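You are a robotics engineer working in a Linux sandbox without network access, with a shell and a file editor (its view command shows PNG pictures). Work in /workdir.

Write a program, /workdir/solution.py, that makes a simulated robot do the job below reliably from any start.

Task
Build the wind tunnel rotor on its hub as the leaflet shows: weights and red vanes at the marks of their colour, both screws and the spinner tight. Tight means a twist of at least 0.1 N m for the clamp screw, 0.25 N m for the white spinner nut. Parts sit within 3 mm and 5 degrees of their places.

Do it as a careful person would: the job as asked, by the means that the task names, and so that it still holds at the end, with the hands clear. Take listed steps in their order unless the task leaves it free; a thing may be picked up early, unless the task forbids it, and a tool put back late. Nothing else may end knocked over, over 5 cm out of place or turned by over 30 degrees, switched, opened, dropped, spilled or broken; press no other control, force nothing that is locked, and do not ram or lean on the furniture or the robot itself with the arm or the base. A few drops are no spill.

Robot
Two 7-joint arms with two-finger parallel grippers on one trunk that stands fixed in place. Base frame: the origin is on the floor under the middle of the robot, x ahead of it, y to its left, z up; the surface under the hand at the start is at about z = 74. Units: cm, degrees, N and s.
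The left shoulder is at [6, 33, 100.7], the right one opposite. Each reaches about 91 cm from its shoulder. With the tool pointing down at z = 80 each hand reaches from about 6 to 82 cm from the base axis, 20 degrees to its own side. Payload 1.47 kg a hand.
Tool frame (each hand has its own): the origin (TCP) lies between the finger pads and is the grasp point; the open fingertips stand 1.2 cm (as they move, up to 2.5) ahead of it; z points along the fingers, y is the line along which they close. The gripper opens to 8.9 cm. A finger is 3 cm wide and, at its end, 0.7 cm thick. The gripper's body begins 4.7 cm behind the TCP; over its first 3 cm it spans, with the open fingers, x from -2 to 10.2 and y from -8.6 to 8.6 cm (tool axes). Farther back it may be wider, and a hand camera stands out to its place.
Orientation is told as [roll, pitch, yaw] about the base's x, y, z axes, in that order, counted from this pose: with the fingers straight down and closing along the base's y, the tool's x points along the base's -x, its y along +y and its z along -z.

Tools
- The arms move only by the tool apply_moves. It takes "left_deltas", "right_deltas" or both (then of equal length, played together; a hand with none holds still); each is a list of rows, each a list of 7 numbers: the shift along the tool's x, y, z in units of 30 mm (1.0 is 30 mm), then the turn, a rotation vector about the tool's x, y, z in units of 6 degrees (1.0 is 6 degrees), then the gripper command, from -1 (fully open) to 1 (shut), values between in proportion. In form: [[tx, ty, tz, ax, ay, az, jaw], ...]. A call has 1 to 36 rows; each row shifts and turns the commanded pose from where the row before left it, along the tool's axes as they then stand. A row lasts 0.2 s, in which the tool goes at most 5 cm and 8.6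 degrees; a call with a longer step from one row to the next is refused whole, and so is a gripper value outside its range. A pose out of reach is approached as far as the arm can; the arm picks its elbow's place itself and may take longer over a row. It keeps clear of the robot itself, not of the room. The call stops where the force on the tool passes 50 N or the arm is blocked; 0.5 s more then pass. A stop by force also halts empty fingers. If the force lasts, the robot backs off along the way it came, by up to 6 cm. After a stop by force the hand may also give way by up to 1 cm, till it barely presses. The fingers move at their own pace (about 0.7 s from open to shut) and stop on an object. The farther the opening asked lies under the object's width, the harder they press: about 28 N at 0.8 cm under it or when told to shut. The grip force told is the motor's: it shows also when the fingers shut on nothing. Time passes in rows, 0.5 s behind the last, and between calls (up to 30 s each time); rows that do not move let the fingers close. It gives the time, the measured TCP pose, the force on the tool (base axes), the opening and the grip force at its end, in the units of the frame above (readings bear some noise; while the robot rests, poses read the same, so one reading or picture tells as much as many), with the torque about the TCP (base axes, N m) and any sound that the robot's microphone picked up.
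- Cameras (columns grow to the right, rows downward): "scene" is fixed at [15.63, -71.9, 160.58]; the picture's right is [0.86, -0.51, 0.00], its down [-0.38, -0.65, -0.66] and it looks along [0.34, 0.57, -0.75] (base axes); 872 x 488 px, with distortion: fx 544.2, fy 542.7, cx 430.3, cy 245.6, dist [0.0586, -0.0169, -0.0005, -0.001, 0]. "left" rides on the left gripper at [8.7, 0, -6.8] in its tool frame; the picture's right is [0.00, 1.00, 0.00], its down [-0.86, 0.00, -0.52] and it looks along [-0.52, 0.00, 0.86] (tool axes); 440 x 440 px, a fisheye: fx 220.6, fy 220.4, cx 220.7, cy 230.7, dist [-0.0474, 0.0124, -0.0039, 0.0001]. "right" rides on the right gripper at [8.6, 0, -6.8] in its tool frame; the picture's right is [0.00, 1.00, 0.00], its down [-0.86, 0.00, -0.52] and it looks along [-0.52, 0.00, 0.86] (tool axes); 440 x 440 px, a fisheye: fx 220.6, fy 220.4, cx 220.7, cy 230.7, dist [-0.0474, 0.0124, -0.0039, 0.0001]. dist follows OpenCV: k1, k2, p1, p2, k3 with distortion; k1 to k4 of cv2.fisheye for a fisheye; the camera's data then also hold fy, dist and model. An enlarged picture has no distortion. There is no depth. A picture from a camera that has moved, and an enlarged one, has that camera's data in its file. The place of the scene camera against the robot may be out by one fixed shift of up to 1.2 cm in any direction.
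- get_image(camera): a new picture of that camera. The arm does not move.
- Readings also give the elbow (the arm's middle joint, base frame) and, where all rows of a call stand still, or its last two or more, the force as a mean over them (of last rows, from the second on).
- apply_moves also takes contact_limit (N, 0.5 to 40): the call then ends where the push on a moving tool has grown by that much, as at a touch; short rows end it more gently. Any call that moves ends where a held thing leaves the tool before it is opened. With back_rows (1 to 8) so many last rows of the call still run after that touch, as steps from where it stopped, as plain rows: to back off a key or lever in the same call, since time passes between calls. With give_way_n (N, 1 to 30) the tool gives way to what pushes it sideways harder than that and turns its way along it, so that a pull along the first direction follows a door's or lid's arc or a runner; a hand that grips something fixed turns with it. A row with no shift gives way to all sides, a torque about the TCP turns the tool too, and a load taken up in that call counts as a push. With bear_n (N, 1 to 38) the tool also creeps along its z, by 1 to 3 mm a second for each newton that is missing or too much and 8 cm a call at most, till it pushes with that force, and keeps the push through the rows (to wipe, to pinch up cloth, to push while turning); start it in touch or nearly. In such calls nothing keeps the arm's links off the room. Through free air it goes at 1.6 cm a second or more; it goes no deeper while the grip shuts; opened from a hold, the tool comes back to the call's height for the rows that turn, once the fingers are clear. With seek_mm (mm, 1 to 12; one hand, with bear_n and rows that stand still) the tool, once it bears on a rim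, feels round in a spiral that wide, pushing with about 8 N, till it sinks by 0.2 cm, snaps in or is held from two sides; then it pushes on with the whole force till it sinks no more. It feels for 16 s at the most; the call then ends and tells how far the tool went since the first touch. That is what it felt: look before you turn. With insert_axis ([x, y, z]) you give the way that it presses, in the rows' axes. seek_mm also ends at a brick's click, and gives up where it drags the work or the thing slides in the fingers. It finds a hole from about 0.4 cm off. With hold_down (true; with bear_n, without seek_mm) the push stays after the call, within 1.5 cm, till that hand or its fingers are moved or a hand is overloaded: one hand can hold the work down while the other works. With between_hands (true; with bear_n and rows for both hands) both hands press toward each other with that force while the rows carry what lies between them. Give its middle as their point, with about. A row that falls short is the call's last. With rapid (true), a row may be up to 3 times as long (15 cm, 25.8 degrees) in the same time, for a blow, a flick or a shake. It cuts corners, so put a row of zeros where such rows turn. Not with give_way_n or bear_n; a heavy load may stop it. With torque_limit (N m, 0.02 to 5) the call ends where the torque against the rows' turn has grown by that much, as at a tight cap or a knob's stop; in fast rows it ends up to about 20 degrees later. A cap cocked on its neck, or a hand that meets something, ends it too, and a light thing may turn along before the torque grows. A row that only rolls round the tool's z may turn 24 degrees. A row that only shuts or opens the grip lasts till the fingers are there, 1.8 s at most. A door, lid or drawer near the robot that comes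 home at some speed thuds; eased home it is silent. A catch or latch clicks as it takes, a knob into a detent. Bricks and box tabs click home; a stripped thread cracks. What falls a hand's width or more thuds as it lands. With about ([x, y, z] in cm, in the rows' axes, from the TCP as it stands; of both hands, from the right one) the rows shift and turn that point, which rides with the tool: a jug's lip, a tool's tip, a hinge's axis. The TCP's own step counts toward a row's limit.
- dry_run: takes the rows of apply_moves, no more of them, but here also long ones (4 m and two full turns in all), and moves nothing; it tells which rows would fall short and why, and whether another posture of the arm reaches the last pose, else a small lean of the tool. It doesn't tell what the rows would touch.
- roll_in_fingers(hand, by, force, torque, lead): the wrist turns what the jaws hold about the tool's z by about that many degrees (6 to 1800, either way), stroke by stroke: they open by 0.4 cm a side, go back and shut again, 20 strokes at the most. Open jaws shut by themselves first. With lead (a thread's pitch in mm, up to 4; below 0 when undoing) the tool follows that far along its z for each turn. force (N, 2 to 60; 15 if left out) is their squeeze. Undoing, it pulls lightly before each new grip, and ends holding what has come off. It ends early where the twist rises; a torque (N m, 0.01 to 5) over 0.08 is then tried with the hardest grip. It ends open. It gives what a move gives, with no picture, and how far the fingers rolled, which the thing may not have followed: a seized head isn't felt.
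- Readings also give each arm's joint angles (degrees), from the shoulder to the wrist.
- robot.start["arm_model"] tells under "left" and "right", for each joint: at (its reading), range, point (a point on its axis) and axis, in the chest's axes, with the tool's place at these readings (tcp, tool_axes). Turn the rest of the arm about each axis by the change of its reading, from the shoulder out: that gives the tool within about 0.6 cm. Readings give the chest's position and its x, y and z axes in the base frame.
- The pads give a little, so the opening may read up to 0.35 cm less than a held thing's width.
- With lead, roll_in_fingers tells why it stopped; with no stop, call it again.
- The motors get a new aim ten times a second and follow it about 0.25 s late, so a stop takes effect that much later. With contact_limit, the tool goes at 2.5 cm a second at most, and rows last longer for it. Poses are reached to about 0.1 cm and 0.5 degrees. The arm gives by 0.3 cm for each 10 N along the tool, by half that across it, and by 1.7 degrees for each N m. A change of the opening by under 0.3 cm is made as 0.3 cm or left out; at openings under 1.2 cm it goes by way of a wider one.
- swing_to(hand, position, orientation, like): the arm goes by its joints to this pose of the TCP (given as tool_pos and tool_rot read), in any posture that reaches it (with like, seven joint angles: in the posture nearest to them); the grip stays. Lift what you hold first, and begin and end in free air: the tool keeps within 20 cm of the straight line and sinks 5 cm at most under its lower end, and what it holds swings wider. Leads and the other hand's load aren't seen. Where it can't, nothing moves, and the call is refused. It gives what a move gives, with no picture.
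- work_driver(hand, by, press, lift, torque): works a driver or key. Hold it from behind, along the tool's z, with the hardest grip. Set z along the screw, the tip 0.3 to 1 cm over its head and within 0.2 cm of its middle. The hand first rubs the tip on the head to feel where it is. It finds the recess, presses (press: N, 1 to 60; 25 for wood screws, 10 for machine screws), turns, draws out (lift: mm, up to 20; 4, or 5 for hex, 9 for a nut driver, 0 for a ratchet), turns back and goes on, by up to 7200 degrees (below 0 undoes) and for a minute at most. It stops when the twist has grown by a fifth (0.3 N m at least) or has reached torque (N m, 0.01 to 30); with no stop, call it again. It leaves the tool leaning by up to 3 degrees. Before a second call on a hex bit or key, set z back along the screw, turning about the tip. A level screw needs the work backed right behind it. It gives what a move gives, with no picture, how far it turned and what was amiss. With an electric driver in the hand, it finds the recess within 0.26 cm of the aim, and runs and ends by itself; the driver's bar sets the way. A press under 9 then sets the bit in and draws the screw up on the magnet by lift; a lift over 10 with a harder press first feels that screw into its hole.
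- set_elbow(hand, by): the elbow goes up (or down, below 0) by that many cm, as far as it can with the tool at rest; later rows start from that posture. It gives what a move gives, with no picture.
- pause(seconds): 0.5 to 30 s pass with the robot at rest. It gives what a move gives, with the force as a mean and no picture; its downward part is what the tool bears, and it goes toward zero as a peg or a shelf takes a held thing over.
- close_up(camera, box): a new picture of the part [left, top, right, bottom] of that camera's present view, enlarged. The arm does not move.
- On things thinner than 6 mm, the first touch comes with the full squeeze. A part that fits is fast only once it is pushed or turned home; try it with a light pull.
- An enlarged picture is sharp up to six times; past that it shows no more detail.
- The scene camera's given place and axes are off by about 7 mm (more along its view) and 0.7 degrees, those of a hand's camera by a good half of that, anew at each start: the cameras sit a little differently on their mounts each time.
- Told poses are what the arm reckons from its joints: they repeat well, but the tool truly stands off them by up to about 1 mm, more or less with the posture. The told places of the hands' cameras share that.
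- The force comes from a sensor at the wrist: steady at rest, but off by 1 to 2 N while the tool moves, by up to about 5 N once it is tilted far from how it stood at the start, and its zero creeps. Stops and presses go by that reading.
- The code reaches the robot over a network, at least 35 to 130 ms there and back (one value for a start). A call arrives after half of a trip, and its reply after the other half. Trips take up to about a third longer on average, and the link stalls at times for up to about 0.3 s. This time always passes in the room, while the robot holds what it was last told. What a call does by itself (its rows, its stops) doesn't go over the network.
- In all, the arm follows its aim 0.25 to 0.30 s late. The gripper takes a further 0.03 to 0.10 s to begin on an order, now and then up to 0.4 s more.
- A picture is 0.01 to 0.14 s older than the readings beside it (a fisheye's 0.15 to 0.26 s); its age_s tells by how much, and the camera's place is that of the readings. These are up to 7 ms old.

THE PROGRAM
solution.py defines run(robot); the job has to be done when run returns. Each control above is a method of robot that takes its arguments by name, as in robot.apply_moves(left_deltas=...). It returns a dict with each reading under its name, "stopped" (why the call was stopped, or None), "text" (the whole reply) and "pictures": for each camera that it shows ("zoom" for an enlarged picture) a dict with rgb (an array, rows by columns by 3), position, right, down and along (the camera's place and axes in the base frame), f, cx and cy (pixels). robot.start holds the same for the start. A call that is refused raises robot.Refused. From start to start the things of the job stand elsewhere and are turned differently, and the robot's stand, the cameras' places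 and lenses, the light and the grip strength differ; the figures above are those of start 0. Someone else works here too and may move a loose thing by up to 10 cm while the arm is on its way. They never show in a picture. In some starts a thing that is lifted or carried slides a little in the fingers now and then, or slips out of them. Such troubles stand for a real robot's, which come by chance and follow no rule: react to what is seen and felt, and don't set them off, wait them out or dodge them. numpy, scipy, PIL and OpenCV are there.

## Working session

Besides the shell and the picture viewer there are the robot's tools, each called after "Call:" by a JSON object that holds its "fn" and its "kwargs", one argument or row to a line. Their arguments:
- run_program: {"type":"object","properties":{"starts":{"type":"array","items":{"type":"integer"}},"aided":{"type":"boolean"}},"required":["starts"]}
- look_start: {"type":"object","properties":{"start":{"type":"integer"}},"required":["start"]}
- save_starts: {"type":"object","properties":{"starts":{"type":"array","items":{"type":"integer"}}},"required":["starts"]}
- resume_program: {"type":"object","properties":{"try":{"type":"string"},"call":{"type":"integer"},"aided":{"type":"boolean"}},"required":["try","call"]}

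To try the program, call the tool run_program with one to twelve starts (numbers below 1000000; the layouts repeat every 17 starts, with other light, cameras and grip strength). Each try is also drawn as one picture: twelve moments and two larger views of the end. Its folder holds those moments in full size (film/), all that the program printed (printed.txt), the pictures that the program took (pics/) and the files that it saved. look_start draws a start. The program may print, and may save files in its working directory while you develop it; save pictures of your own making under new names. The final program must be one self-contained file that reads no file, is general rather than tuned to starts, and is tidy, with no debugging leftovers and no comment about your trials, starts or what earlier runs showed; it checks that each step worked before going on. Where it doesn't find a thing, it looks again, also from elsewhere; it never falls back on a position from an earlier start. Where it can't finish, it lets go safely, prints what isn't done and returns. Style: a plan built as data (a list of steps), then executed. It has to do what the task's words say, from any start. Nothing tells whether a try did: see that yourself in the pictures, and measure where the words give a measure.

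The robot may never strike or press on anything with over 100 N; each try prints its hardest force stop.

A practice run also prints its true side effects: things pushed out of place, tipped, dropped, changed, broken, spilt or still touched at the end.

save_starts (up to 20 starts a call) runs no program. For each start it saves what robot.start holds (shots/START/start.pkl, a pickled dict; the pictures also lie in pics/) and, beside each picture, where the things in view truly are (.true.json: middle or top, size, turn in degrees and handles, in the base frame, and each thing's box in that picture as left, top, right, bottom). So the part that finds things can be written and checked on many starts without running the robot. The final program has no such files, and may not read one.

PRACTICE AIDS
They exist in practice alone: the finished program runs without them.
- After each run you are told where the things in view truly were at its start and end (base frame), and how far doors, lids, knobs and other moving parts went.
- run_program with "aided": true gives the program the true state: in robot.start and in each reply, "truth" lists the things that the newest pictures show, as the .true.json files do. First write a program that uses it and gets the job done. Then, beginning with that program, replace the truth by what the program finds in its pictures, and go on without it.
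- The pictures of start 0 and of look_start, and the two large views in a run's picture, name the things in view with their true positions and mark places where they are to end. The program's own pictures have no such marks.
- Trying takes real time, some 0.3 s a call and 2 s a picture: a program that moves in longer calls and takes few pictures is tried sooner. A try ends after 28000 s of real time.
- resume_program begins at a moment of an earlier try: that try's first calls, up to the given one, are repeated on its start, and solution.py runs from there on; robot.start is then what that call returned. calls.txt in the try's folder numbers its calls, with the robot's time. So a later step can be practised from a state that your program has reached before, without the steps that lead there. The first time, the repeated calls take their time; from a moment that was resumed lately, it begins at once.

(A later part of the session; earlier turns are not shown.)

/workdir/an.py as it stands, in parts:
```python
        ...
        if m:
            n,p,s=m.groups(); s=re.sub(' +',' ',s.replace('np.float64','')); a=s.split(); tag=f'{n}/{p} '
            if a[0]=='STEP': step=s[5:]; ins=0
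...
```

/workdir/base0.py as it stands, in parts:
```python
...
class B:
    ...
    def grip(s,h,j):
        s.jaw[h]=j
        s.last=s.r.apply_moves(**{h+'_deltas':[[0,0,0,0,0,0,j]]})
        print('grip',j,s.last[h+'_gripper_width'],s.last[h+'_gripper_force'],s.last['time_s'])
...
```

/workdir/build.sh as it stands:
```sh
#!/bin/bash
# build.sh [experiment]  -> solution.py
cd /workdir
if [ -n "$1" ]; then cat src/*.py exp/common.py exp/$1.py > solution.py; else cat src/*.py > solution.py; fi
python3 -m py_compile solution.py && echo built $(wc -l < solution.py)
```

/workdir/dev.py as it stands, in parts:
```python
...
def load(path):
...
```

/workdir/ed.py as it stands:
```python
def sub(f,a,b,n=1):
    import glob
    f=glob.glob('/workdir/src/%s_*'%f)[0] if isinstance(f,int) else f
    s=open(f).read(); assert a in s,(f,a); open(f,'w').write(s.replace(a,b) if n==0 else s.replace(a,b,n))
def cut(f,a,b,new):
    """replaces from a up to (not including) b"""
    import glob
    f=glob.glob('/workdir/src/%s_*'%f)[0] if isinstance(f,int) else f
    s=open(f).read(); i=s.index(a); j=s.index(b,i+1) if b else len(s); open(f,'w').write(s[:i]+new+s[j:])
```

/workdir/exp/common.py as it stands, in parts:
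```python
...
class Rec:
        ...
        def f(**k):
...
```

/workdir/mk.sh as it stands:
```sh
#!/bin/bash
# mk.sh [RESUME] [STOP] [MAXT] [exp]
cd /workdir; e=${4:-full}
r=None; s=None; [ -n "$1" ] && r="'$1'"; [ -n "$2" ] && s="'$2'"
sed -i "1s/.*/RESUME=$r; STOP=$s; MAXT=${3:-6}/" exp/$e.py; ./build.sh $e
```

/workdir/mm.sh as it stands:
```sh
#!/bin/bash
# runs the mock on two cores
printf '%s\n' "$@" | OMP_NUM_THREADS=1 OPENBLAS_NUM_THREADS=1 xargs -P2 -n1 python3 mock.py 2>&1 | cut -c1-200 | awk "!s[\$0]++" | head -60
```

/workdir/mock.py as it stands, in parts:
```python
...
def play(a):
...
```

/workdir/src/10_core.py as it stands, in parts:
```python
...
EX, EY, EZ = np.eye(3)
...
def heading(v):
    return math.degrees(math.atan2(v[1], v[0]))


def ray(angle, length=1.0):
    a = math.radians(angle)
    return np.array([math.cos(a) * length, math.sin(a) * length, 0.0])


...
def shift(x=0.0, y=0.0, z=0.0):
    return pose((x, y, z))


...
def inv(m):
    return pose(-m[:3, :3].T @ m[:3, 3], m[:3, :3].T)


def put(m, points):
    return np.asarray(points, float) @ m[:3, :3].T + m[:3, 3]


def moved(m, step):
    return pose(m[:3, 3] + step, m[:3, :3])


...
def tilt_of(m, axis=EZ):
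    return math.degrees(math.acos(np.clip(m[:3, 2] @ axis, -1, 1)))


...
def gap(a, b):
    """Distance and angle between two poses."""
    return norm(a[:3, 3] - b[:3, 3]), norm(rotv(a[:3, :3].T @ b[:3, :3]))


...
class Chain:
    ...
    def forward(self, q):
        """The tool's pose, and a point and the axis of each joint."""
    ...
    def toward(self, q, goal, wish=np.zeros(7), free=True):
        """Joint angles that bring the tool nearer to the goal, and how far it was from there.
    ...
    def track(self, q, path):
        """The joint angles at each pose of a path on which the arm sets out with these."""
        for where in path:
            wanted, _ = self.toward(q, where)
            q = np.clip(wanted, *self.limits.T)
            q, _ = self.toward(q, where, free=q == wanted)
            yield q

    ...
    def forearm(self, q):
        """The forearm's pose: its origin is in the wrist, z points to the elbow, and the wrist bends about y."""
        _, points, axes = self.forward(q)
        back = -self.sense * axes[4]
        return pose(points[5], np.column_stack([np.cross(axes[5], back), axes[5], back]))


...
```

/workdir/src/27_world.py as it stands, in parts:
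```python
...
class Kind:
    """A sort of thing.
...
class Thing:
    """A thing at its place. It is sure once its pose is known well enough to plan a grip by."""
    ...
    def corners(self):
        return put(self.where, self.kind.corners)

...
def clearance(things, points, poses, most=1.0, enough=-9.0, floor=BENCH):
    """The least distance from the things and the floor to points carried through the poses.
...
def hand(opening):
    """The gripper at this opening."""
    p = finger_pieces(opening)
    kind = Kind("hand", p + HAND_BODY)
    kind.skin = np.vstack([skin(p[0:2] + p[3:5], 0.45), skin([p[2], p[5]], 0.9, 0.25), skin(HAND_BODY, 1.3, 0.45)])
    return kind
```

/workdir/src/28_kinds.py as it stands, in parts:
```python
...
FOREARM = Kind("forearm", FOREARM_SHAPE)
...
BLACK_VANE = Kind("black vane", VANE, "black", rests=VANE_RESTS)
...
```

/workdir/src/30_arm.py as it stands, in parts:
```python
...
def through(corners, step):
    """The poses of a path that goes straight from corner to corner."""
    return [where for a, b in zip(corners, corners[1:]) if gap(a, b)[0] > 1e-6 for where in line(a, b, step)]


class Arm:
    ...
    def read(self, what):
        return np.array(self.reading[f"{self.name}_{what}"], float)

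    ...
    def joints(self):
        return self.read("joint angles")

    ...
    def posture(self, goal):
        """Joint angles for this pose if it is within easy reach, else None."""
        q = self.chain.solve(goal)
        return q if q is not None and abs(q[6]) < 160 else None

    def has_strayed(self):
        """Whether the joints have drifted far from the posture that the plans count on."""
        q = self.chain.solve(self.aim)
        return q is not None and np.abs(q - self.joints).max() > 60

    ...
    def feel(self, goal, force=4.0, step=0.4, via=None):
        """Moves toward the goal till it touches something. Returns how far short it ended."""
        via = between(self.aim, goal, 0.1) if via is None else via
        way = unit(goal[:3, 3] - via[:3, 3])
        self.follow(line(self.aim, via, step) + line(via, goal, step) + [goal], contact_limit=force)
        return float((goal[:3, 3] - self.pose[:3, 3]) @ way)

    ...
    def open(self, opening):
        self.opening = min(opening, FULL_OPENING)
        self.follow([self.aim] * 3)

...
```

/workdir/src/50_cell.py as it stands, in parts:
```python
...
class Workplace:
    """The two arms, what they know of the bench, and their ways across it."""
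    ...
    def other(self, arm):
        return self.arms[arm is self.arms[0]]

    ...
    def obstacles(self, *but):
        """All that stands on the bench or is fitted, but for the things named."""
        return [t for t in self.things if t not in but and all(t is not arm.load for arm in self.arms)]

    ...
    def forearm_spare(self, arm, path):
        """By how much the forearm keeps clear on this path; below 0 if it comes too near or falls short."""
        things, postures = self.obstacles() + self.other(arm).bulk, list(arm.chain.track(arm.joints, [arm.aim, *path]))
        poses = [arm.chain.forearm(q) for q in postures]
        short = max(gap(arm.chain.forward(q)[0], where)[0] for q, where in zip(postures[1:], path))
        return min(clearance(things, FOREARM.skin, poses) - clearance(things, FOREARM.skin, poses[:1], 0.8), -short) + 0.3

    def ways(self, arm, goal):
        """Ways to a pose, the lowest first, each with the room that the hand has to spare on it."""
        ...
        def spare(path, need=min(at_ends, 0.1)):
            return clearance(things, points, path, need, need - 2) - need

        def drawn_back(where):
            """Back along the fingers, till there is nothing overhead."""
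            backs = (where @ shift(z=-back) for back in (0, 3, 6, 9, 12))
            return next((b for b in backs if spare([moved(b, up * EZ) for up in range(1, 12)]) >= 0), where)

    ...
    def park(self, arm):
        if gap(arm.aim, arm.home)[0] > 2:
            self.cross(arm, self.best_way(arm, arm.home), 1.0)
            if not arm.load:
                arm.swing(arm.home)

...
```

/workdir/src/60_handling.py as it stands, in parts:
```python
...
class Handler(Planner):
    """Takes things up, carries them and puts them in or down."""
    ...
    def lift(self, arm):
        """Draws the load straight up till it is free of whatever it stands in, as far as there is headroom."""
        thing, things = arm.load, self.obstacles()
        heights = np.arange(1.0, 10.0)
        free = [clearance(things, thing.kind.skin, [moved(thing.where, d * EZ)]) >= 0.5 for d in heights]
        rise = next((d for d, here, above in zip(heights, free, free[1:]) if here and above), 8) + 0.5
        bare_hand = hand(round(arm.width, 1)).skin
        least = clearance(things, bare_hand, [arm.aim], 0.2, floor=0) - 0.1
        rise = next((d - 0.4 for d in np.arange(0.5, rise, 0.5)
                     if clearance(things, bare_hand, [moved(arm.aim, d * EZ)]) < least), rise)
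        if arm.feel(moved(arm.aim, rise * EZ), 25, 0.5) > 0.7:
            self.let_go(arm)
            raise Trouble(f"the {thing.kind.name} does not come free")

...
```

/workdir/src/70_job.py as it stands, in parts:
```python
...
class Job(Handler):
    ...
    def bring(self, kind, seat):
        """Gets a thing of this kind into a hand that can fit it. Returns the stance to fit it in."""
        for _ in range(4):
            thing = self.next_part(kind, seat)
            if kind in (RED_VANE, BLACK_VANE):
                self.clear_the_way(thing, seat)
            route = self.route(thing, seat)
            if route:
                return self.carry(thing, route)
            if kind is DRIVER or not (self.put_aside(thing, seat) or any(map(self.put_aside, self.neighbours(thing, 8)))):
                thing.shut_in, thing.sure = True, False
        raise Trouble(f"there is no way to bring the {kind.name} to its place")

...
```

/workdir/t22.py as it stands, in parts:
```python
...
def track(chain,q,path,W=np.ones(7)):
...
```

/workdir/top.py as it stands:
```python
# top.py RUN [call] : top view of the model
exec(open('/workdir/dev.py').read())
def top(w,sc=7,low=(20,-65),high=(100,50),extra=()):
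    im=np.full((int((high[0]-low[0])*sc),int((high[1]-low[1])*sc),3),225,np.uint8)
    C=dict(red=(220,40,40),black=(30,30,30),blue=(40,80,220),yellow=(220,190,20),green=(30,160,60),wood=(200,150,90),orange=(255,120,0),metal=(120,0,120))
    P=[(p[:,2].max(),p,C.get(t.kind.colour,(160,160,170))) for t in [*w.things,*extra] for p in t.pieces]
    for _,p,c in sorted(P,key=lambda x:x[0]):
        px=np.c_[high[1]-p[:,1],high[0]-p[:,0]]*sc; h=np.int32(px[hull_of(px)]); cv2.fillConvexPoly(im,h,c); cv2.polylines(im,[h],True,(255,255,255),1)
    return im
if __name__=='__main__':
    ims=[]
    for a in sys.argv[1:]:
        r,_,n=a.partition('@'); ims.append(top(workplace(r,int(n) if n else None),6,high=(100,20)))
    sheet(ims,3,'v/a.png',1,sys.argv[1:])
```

```bash
cd /workdir && cat mock.py
```

```text
# kinematic mock of the whole job: mock.py N[:seed] ...
exec(open('t11.py').read().split("if __name")[0]); exec(open('top.py').read().split("if __name")[0].split('\n',2)[2])
LOG=[]
import warnings; warnings.simplefilter('ignore')
def trace(*a):
    if a[0] in('STEP','TROUBLE','no clear way','route','HIT'): LOG.append(a)
class Mock:
    class Refused(Exception): pass
    def __init__(s,w): s.w=w; s.R=dict(w.arms[0].reading); s.cmd={a.name:a.pose for a in w.arms}; s.rows=0; s.calls=0; s.high=[]; s.worst=9; s.parks=0
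    def set(s,a,p,q):
        s.cmd[a.name]=p; R=s.R=dict(s.R,stopped=None,text='twist torque asked for'); n=a.name
        R[n+'_tool_pos']=p[:3,3]; R[n+'_tool_rot']=Rotation.from_matrix(p[:3,:3]@DOWN).as_euler('xyz',degrees=True); R[n+'_joint angles']=q; return R
    def apply_moves(s,left_deltas=None,right_deltas=None,**o):
        a=s.w.arms[left_deltas is None]; rows=left_deltas or right_deltas; p=s.cmd[a.name]; path=[]; s.calls+=1; s.rows+=len(rows)
        for r in rows:
            assert norm(r[:3])*3<5 and norm(r[3:6])*6<8.6,r
            p=p@pose(np.array(r[:3])*3,rotm(np.array(r[3:6])*6)); path.append(p)
        Q=list(a.chain.track(a.joints,path)); q=Q[-1]; things=s.w.obstacles()+s.w.other(a).bulk
        c=clearance(things,FOREARM.skin,map(a.chain.forearm,Q),5); s.worst=min(s.worst,c)
        if c<0: trace('HIT','forearm',c)
        if any((x<a.chain.limits[:,0]-13).any() or (x>a.chain.limits[:,1]+13).any() for x in Q): trace('HIT','limit',np.max(Q,0).round(),np.min(Q,0).round())
        if gap(a.chain.forward(q)[0],p)[0]>1: trace('HIT','short',p[:3,3])
        if not o and len(rows)>5:
            c=clearance(things,a.skin,path[1:-2])
            if c<0: trace('HIT','hand',round(c,2),path[0][:3,3].round(),p[:3,3].round())
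        if a.load and a.load.kind.radius<2.4: s.high+=[put(x@inv(a.grip.tool),a.load.kind.corners)[:,2].min()-74 for x in path]
        R=s.set(a,p,q); R[a.name+'_gripper_width']=max((1-r[6])/2*FULL_OPENING,a.grip.width if a.load else 0); return R
    def swing_to(s,hand,position,orientation,like): a=s.w.arms[hand=='right']; s.parks+=1; return s.set(a,a.home,np.array(like))
    def work_driver(s,hand,**k): a=s.w.arms[hand=='right']; return s.set(a,moved(a.pose,(a.hub[2,3]+BIT_HOME-a.load.where[2,3])*EZ),a.joints)
    def roll_in_fingers(s,hand,**k): a=s.w.arms[hand=='right']; R=s.set(a,a.pose,a.joints); R[hand+'_gripper_width']=6.2; return R
def close_up(arm,points,border=0):
    v=type('V',(),{})(); v.tool=arm.pose; return v
Arm.close_up=close_up
def fit(views,features,guess,*a,**k): return guess,.9
def sink(arm,h): arm.feel(at_height(arm.aim,h),step=.3); return 0.
Arm.sink=sink
def close_on(s,arm,thing,grip): arm.load,arm.grip=thing,grip; arm.open(0)
Handler.close_on=close_on
def set_down(s,arm,where):
    goal=where@arm.grip.tool; s.travel(arm,moved(goal,4*EZ)); arm.feel(goal); s.let_go(arm); LOG.append(('aside',))
Handler.set_down=set_down
def examine(s,kind,place,*a):
    if len(s.look_round(place,15+1.7*kind.radius,kind.radius+2.5))<2: trace('HIT','no views',kind.name,place)
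def make_sure(s,t,*a): s.things.remove(t); examine(s,t.kind,t.middle); s.things.append(Thing(t.kind,t.where,1,True)); return s.things[-1]
Workplace.make_sure=make_sure
def aim_driver(s,arm,screw,head): s.travel(arm,moved(head,2.5*EZ)@arm.grip.tool); s.check_load(arm); arm.move(moved(head,.7*EZ)@arm.grip.tool)
Job.aim_driver=aim_driver
_cl=Handler.check_load; RNG=np.random.default_rng(0)
Handler.check_load=lambda s,arm,t=False:_cl(s,arm,RNG.random()<.2)
def shuffle(w,rng,amount):
    """moves the big things a little and scatters the loose parts"""
    held={id(t):[p for p in w.things if SLOTS.get(p.kind,(0,))[0] is t.kind and any(gap(t.where@s,p.where)[0]<.6 for s in SLOTS[p.kind][1])] for t in w.things}
    inside=sum(held.values(),[])
    for t in w.things*2:
        for _ in range(0 if t in inside else 30):
            c=pose(t.middle); big=not SPARE_GRIPS.get(t.kind)
            m=pose(ray(rng.uniform(0,360),rng.uniform(0,amount*(.4 if big else 1))))@c@turn(z=rng.uniform(-1,1)*(8 if big and t.kind is not HUB else 180))@inv(c)
            G=[t]+held[id(t)]; O=[o for o in w.things if o not in G]; p=put(m,t.middle)
            if (big or 29<p[0] and min(norm((p-a.chain.shoulder)[:2]) for a in w.arms)<80) and all(clearance(O,g.kind.skin,[m@g.where],floor=0)>.4 and clearance([Thing(g.kind,m@g.where)],np.vstack([carried(x.where,x.kind.skin) for x in O if x.kind.radius<4]),[np.eye(4)],floor=0)>.4 for g in G):
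                for g in G: g.where=m@g.where
                break
def job(n,seed=0):
    w=cell(n); rng=np.random.default_rng(seed*17+n)
    for k,c in STOCK:
        for _ in range(c-len(w.loose(k))): w.things.append(Thing(k,pose(w.free_places(None,(45,20),5,1)[0]-74*EZ)@k.rests[0]))
    if seed: shuffle(w,rng,7)
    for a in w.arms: w.hub=a.hub=w.things[0].where
    for t in w.things: t.sure=tilt_of(t.where)<1 and t.kind not in(CLAMP,DRIVER)
    r=Mock(w)
    for a in w.arms: a.robot=r
    return w,r
def play(a):
    n,_,seed=a.partition(':'); w,r=job(int(n),int(seed or 0)); LOG.clear(); T=time.time()
    w.unfold(); plan=make_plan(w.hub,[0,1]); 
    with contextlib.redirect_stdout(None): execute(r,w,plan)
    step=''; out=[]
    for l in LOG:
        if l[0]=='STEP': step=l[1][4:]
        elif l[0] not in('route','aside'): out.append(f"{step}: "+' '.join(('%.2f'%x if isinstance(x,float) else str(x)) for x in l[2 if l[0]=='TROUBLE' else 0:]))
    left=[s.name for s in plan if not s.check(w,s.kind,s.seat)]
    print(a,'FAIL '+left[0] if left else 'ok','%ds'%(time.time()-T),'calls',r.calls,'rows',r.rows,'swings',r.parks,'aside',LOG.count(('aside',)),'forearm %.1f'%r.worst,'high',np.percentile(r.high,[50,90]).round(),*['\n    %s x%d'%x for x in list(Counter(out).items())[:5]],flush=True)
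    if left: cv2.imwrite('v/m_%s.png'%a.replace(':','_'),top(w,4,(20,-85),(105,55))[:,:,::-1])
    return w
if __name__=='__main__':
    for a in sys.argv[1:]: play(a)
```

```bash
cd /workdir && cat > t31.py <<'E'
exec(open('mock.py').read().split("if __name__=='__main__'")[0])
import traceback
_c=Workplace.cross; N=[0]
def cross(s,arm,way,within):
    if way.spare<-1 and N[0]<2:
        N[0]+=1; print([f.name for f in traceback.extract_stack()[-6:-1]],arm.name,arm.aim[:3,3],'->',way.path[-1][:3,3],'tilt',tilt_of(way.path[-1],-EZ),arm.joints.round(),arm.posture(way.path[-1]))
        for sp,path in s.ways(arm,way.path[-1]):
            Q=list(arm.chain.track(arm.joints,path)); T=s.obstacles()+s.other(arm).bulk
            c=min((clearance([t],FOREARM.skin,[arm.chain.forearm(q)],3,floor=0),t.kind.name,i) for t in T for i,q in enumerate(Q))
            print('  ',round(sp,2),round(s.forearm_spare(arm,path),2),len(path),c,max((round(gap(arm.chain.forward(q)[0],p)[0],1),i) for i,(q,p) in enumerate(zip(Q,path))))
    _c(s,arm,way,within)
Workplace.cross=cross
play(sys.argv[1])
E
python3 t31.py 1 | cut -c1-260
```

```text
1 FAIL fit black vane 2 54s calls 203 rows 2356 swings 9 aside 2 forearm 5.0 high [ 6. 11.] 
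    red vane 2: no clear way -1.10 x1 
    red vane 2: there is no clear way for the left arm x1 
    black vane 2: no clear way -4.29 x5 
    black vane 2: there is no clear way for the right arm x5
```

```bash
cd /workdir && sed -i 's/^import traceback/import traceback; import functools as _f; print=_f.partial(print,file=sys.stdout)/' t31.py && python3 t31.py 1 | sed 's/np.float64//g' | cut -c1-260
```

```text
['clear_the_way', 'put_aside', 'set_down', 'travel', 'park'] left [ 45.426 -27.908  81.165] -> [ 33.  45. 114.] tilt 0.0 [ 37.  59.  29.  64. -11.  52. -94.] [-23.967 -32.974  -0.    118.227  -0.002  94.737  -3.955]
   -2.68 0.3 51 (3, 'black vane', 0) (0.0, 50)
   -1.28 0.3 57 (3, 'black vane', 0) (0.0, 56)
   -1.28 0.3 57 (3, 'black vane', 0) (0.0, 56)
   -1.1 0.3 56 (3, 'black vane', 0) (0.0, 55)
   -1.1 0.3 56 (3, 'black vane', 0) (0.0, 55)
   -1.1 0.3 56 (3, 'black vane', 0) (0.0, 55)
   -1.1 0.3 58 (3, 'black vane', 0) (0.0, 57)
   -1.1 0.3 56 (3, 'black vane', 0) (0.0, 55)
   -1.1 0.3 60 (3, 'black vane', 0) (0.0, 59)
   -1.1 0.3 56 (3, 'black vane', 0) (0.0, 55)
   -1.1 0.29 63 (3, 'black vane', 0) (0.0, 62)
   -1.1 0.3 53 (3, 'black vane', 0) (0.0, 52)
   -1.1 0.29 63 (3, 'black vane', 0) (0.0, 62)
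   -1.1 0.3 55 (3, 'black vane', 0) (0.0, 54)
   -1.1 0.28 66 (3, 'black vane', 0) (0.0, 65)
   -1.1 0.3 54 (3, 'black vane', 0) (0.0, 53)
   -1.1 0.29 69 (3, 'black vane', 0) (0.0, 68)
   -1.1 0.3 53 (3, 'black vane', 0) (0.0, 52)
   -1.1 0.21 74 (3, 'black vane', 0) (0.1, 29)
fit red vane 2: there is no clear way for the left arm
['attempt', 'fit_part', 'insert', 'travel', 'park'] right [41.22  -4.152 90.082] -> [ 33. -45. 114.] tilt 0.0 [-92.  10. 141. 158.  41. -16. 112.] [-23.973 -32.961  -0.002 118.224  -0.004  94.728  -3.982]
   0.0 -4.29 17 (3, 'black vane', 0) (4.6, 1)
   0.0 -4.29 19 (3, 'black vane', 0) (4.6, 2)
   0.0 -4.29 19 (3, 'black vane', 0) (4.6, 2)
   0.0 -4.29 19 (3, 'black vane', 0) (4.6, 2)
   0.0 -6.01 21 (3, 'black vane', 0) (6.3, 2)
   0.0 -9.98 22 (3, 'black vane', 0) (10.3, 1)
   0.0 -7.39 22 (3, 'black vane', 0) (7.7, 1)
   0.0 -10.05 23 (3, 'black vane', 0) (10.3, 1)
   0.0 -9.59 25 (3, 'black vane', 0) (9.9, 1)
   0.0 -9.72 28 (3, 'black vane', 0) (10.0, 1)
   0.0 -9.8 32 (3, 'black vane', 0) (10.1, 1)
fit black vane 2: there is no clear way for the right arm
free the hands: there is no clear way for the right arm
free the hands: there is no clear way for the right arm
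free the hands: there is no clear way for the right arm
free the hands: there is no clear way for the right arm
1 FAIL fit black vane 2 53s calls 203 rows 2356 swings 9 aside 2 forearm 5.0 high [ 6. 11.] 
    red vane 2: no clear way -1.10 x1 
    red vane 2: there is no clear way for the left arm x1 
    black vane 2: no clear way -4.29 x5 
    black vane 2: there is no clear way for the right arm x5
```

View /workdir/v/m_1.png

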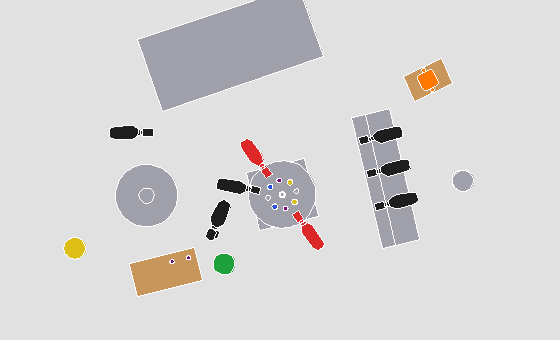

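```bash
cd /workdir && python3 - <<'E'
from ed import *
cut(10,'''            wanted, _ = self.toward(q, where)''','''            yield q''','''            for _ in range(4):
                wanted, _ = self.toward(q, where)
                q = np.clip(wanted, *self.limits.T)
                q, error = self.toward(q, where, free=q == wanted)
                if error < 0.02:
                    break
''')
sub(50,'''        return min(clearance(things, FOREARM.skin, poses) - clearance(things, FOREARM.skin, poses[:1], 0.8), -short) + 0.3''',
'''        room = clearance(things, FOREARM.skin, poses) - clearance(things, FOREARM.skin, poses[:1], 0.8)
        return min(room, -short / (1 + short)) + 0.3''')
cut(50,'''            """Back along the fingers''','''            return next((b''','''            """Back along the fingers, or else away from the hub, till there is nothing overhead."""
            backs = [where @ shift(z=-back) for back in (0, 3, 6, 9, 12)]
            if arm.load:
                away = heading(put(where @ inv(arm.grip.tool), arm.load.kind.middle) - self.hub[:3, 3])
                backs += [moved(where, ray(away + aside, back)) for back in (2, 4, 7, 10) for aside in (0, -45, 45)]
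''')
sub(50,'''            if not arm.load:
                arm.swing''','''            if not arm.load or arm.has_strayed():
                arm.swing''')
cut(60,'''        bare_hand = hand(round(arm.width''','''        if arm.feel(moved(arm.aim, rise''','''        roofs = [Thing(Kind("roof", [piece]), np.eye(4)) for other in things for piece in other.pieces
                 if piece[:, 2].min() > thing.corners[:, 2].max()]
        for over, points in ((things, hand(round(arm.width, 1)).skin), (roofs, arm.skin)):
            least = clearance(over, points, [arm.aim], 0.2, floor=0) - 0.1
            rise = next((d - 0.4 for d in np.arange(0.5, rise, 0.5)
                         if clearance(over, points, [moved(arm.aim, d * EZ)], floor=0) < least), rise)
''')
E
./mm.sh 1 8
```

```text
8 ok 59s calls 396 rows 4560 swings 16 aside 2 forearm 5.0 high [ 6. 13.]
1 ok 71s calls 416 rows 4733 swings 15 aside 2 forearm 5.0 high [ 6. 11.] 
    red vane 2: no clear way -1.10 x1 
    red vane 2: there is no clear way for the left arm x1
```

```bash
cd /workdir && cat > t32.py <<'E'
exec(open('mock.py').read().split("if __name__=='__main__'")[0])
import functools as _f; print=_f.partial(print,file=sys.stdout)
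_l=Handler.lift
def lift(s,arm):
    a=arm.aim.copy(); _l(s,arm)
    if arm.load.kind is BLACK_VANE:
        print('lift',a[:3,3],arm.aim[:3,3],arm.load.corners[:,2].min(),arm.load.corners[:,2].max(),arm.load.middle,s.hub[:3,3])
        for up in range(0,10): print(up,[(t.kind.name,round(c,2)) for t in s.obstacles() for c in [clearance([t],arm.skin,[moved(arm.aim,up*EZ)],floor=0)] if c<1])
_c=Workplace.cross
def cross(s,arm,way,within):
    if way.spare<-1:
        print([(i,p[:3,3].round(1),t.kind.name,round(c,2)) for i,p in enumerate(way.path) for t in s.obstacles() for c in [clearance([t],arm.skin,[p],floor=0)] if c<.2]); sys.exit()
    _c(s,arm,way,within)
Workplace.cross=cross; Handler.lift=lift
play(sys.argv[1])
E
python3 t32.py 1 | cut -c1-700
```

```text
lift [ 45.426 -27.908  78.665] [ 45.426 -27.908  81.165] 76.50000000000003 80.22046631022111 [ 48.799 -26.815  77.384] [ 56.369 -15.588  80.667]
0 [('hub', 0.91)]
1 [('hub', 0.27)]
2 [('hub', -0.05)]
3 [('hub', -0.05)]
4 [('hub', 0.14)]
5 []
6 []
7 []
8 []
9 []
[(0, array([ 45.6, -27.5,  82.6]), 'hub', -0.2), (1, array([ 45.8, -27. ,  84. ]), 'hub', -1.0)]
```

```bash
cd /workdir && python3 - <<'E'
from ed import *
sub(50,"if spare([moved(b, up * EZ) for up in range(1, 12)]) >= 0), where)","if spare(through([where, b, moved(b, 11 * EZ)], 1.0)) >= 0), where)")
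E
./mm.sh 0 1 2 3 4 5 6 7 8 9 10 11 12 13 14 15 16
```

```text
0 ok 48s calls 363 rows 4029 swings 13 aside 1 forearm 5.0 high [ 6. 11.]
1 ok 64s calls 417 rows 4772 swings 16 aside 2 forearm 5.0 high [ 6. 11.]
2 ok 57s calls 381 rows 4354 swings 16 aside 1 forearm 5.0 high [ 7. 12.]
3 ok 52s calls 388 rows 4339 swings 15 aside 2 forearm 2.5 high [ 6. 14.]
4 ok 56s calls 373 rows 4159 swings 15 aside 2 forearm 5.0 high [ 6. 12.]
5 ok 49s calls 368 rows 4256 swings 12 aside 1 forearm 5.0 high [ 6. 13.]
6 ok 54s calls 373 rows 4332 swings 17 aside 0 forearm 0.4 high [ 7. 13.] 
    black vane 6: no clear way -0.11 x1 
    black vane 6: the right forearm has no room on the way to the black vane x1
7 ok 62s calls 421 rows 4787 swings 24 aside 3 forearm 3.1 high [ 6. 13.] 
8 ok 59s calls 396 rows 4560 swings 16 aside 2 forearm 5.0 high [ 6. 13.]
9 ok 52s calls 337 rows 3840 swings 13 aside 1 forearm 5.0 high [ 7. 11.]
10 ok 56s calls 366 rows 4124 swings 16 aside 1 forearm 5.0 high [ 7. 12.]
11 ok 57s calls 355 rows 4190 swings 14 aside 1 forearm 5.0 high [ 6. 13.]
12 ok 59s calls 370 rows 4154 swings 14 aside 2 forearm 5.0 high [ 6. 11.]
13 ok 59s calls 373 rows 4221 swings 15 aside 1 forearm 1.4 high [ 6. 12.]
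15 ok 55s calls 356 rows 4125 swings 15 aside 0 forearm 5.0 high [ 6. 13.]
14 ok 67s calls 394 rows 4562 swings 18 aside 2 forearm 5.0 high [ 6. 13.]
16 ok 65s calls 413 rows 4639 swings 16 aside 2 forearm 5.0 high [ 7. 14.]
```

```bash
cd /workdir && ./mk.sh "" "" 10 && python3 -c "import solution" && rm -rf src_025 && cp -r src src_025
```

```text
built 2402
```

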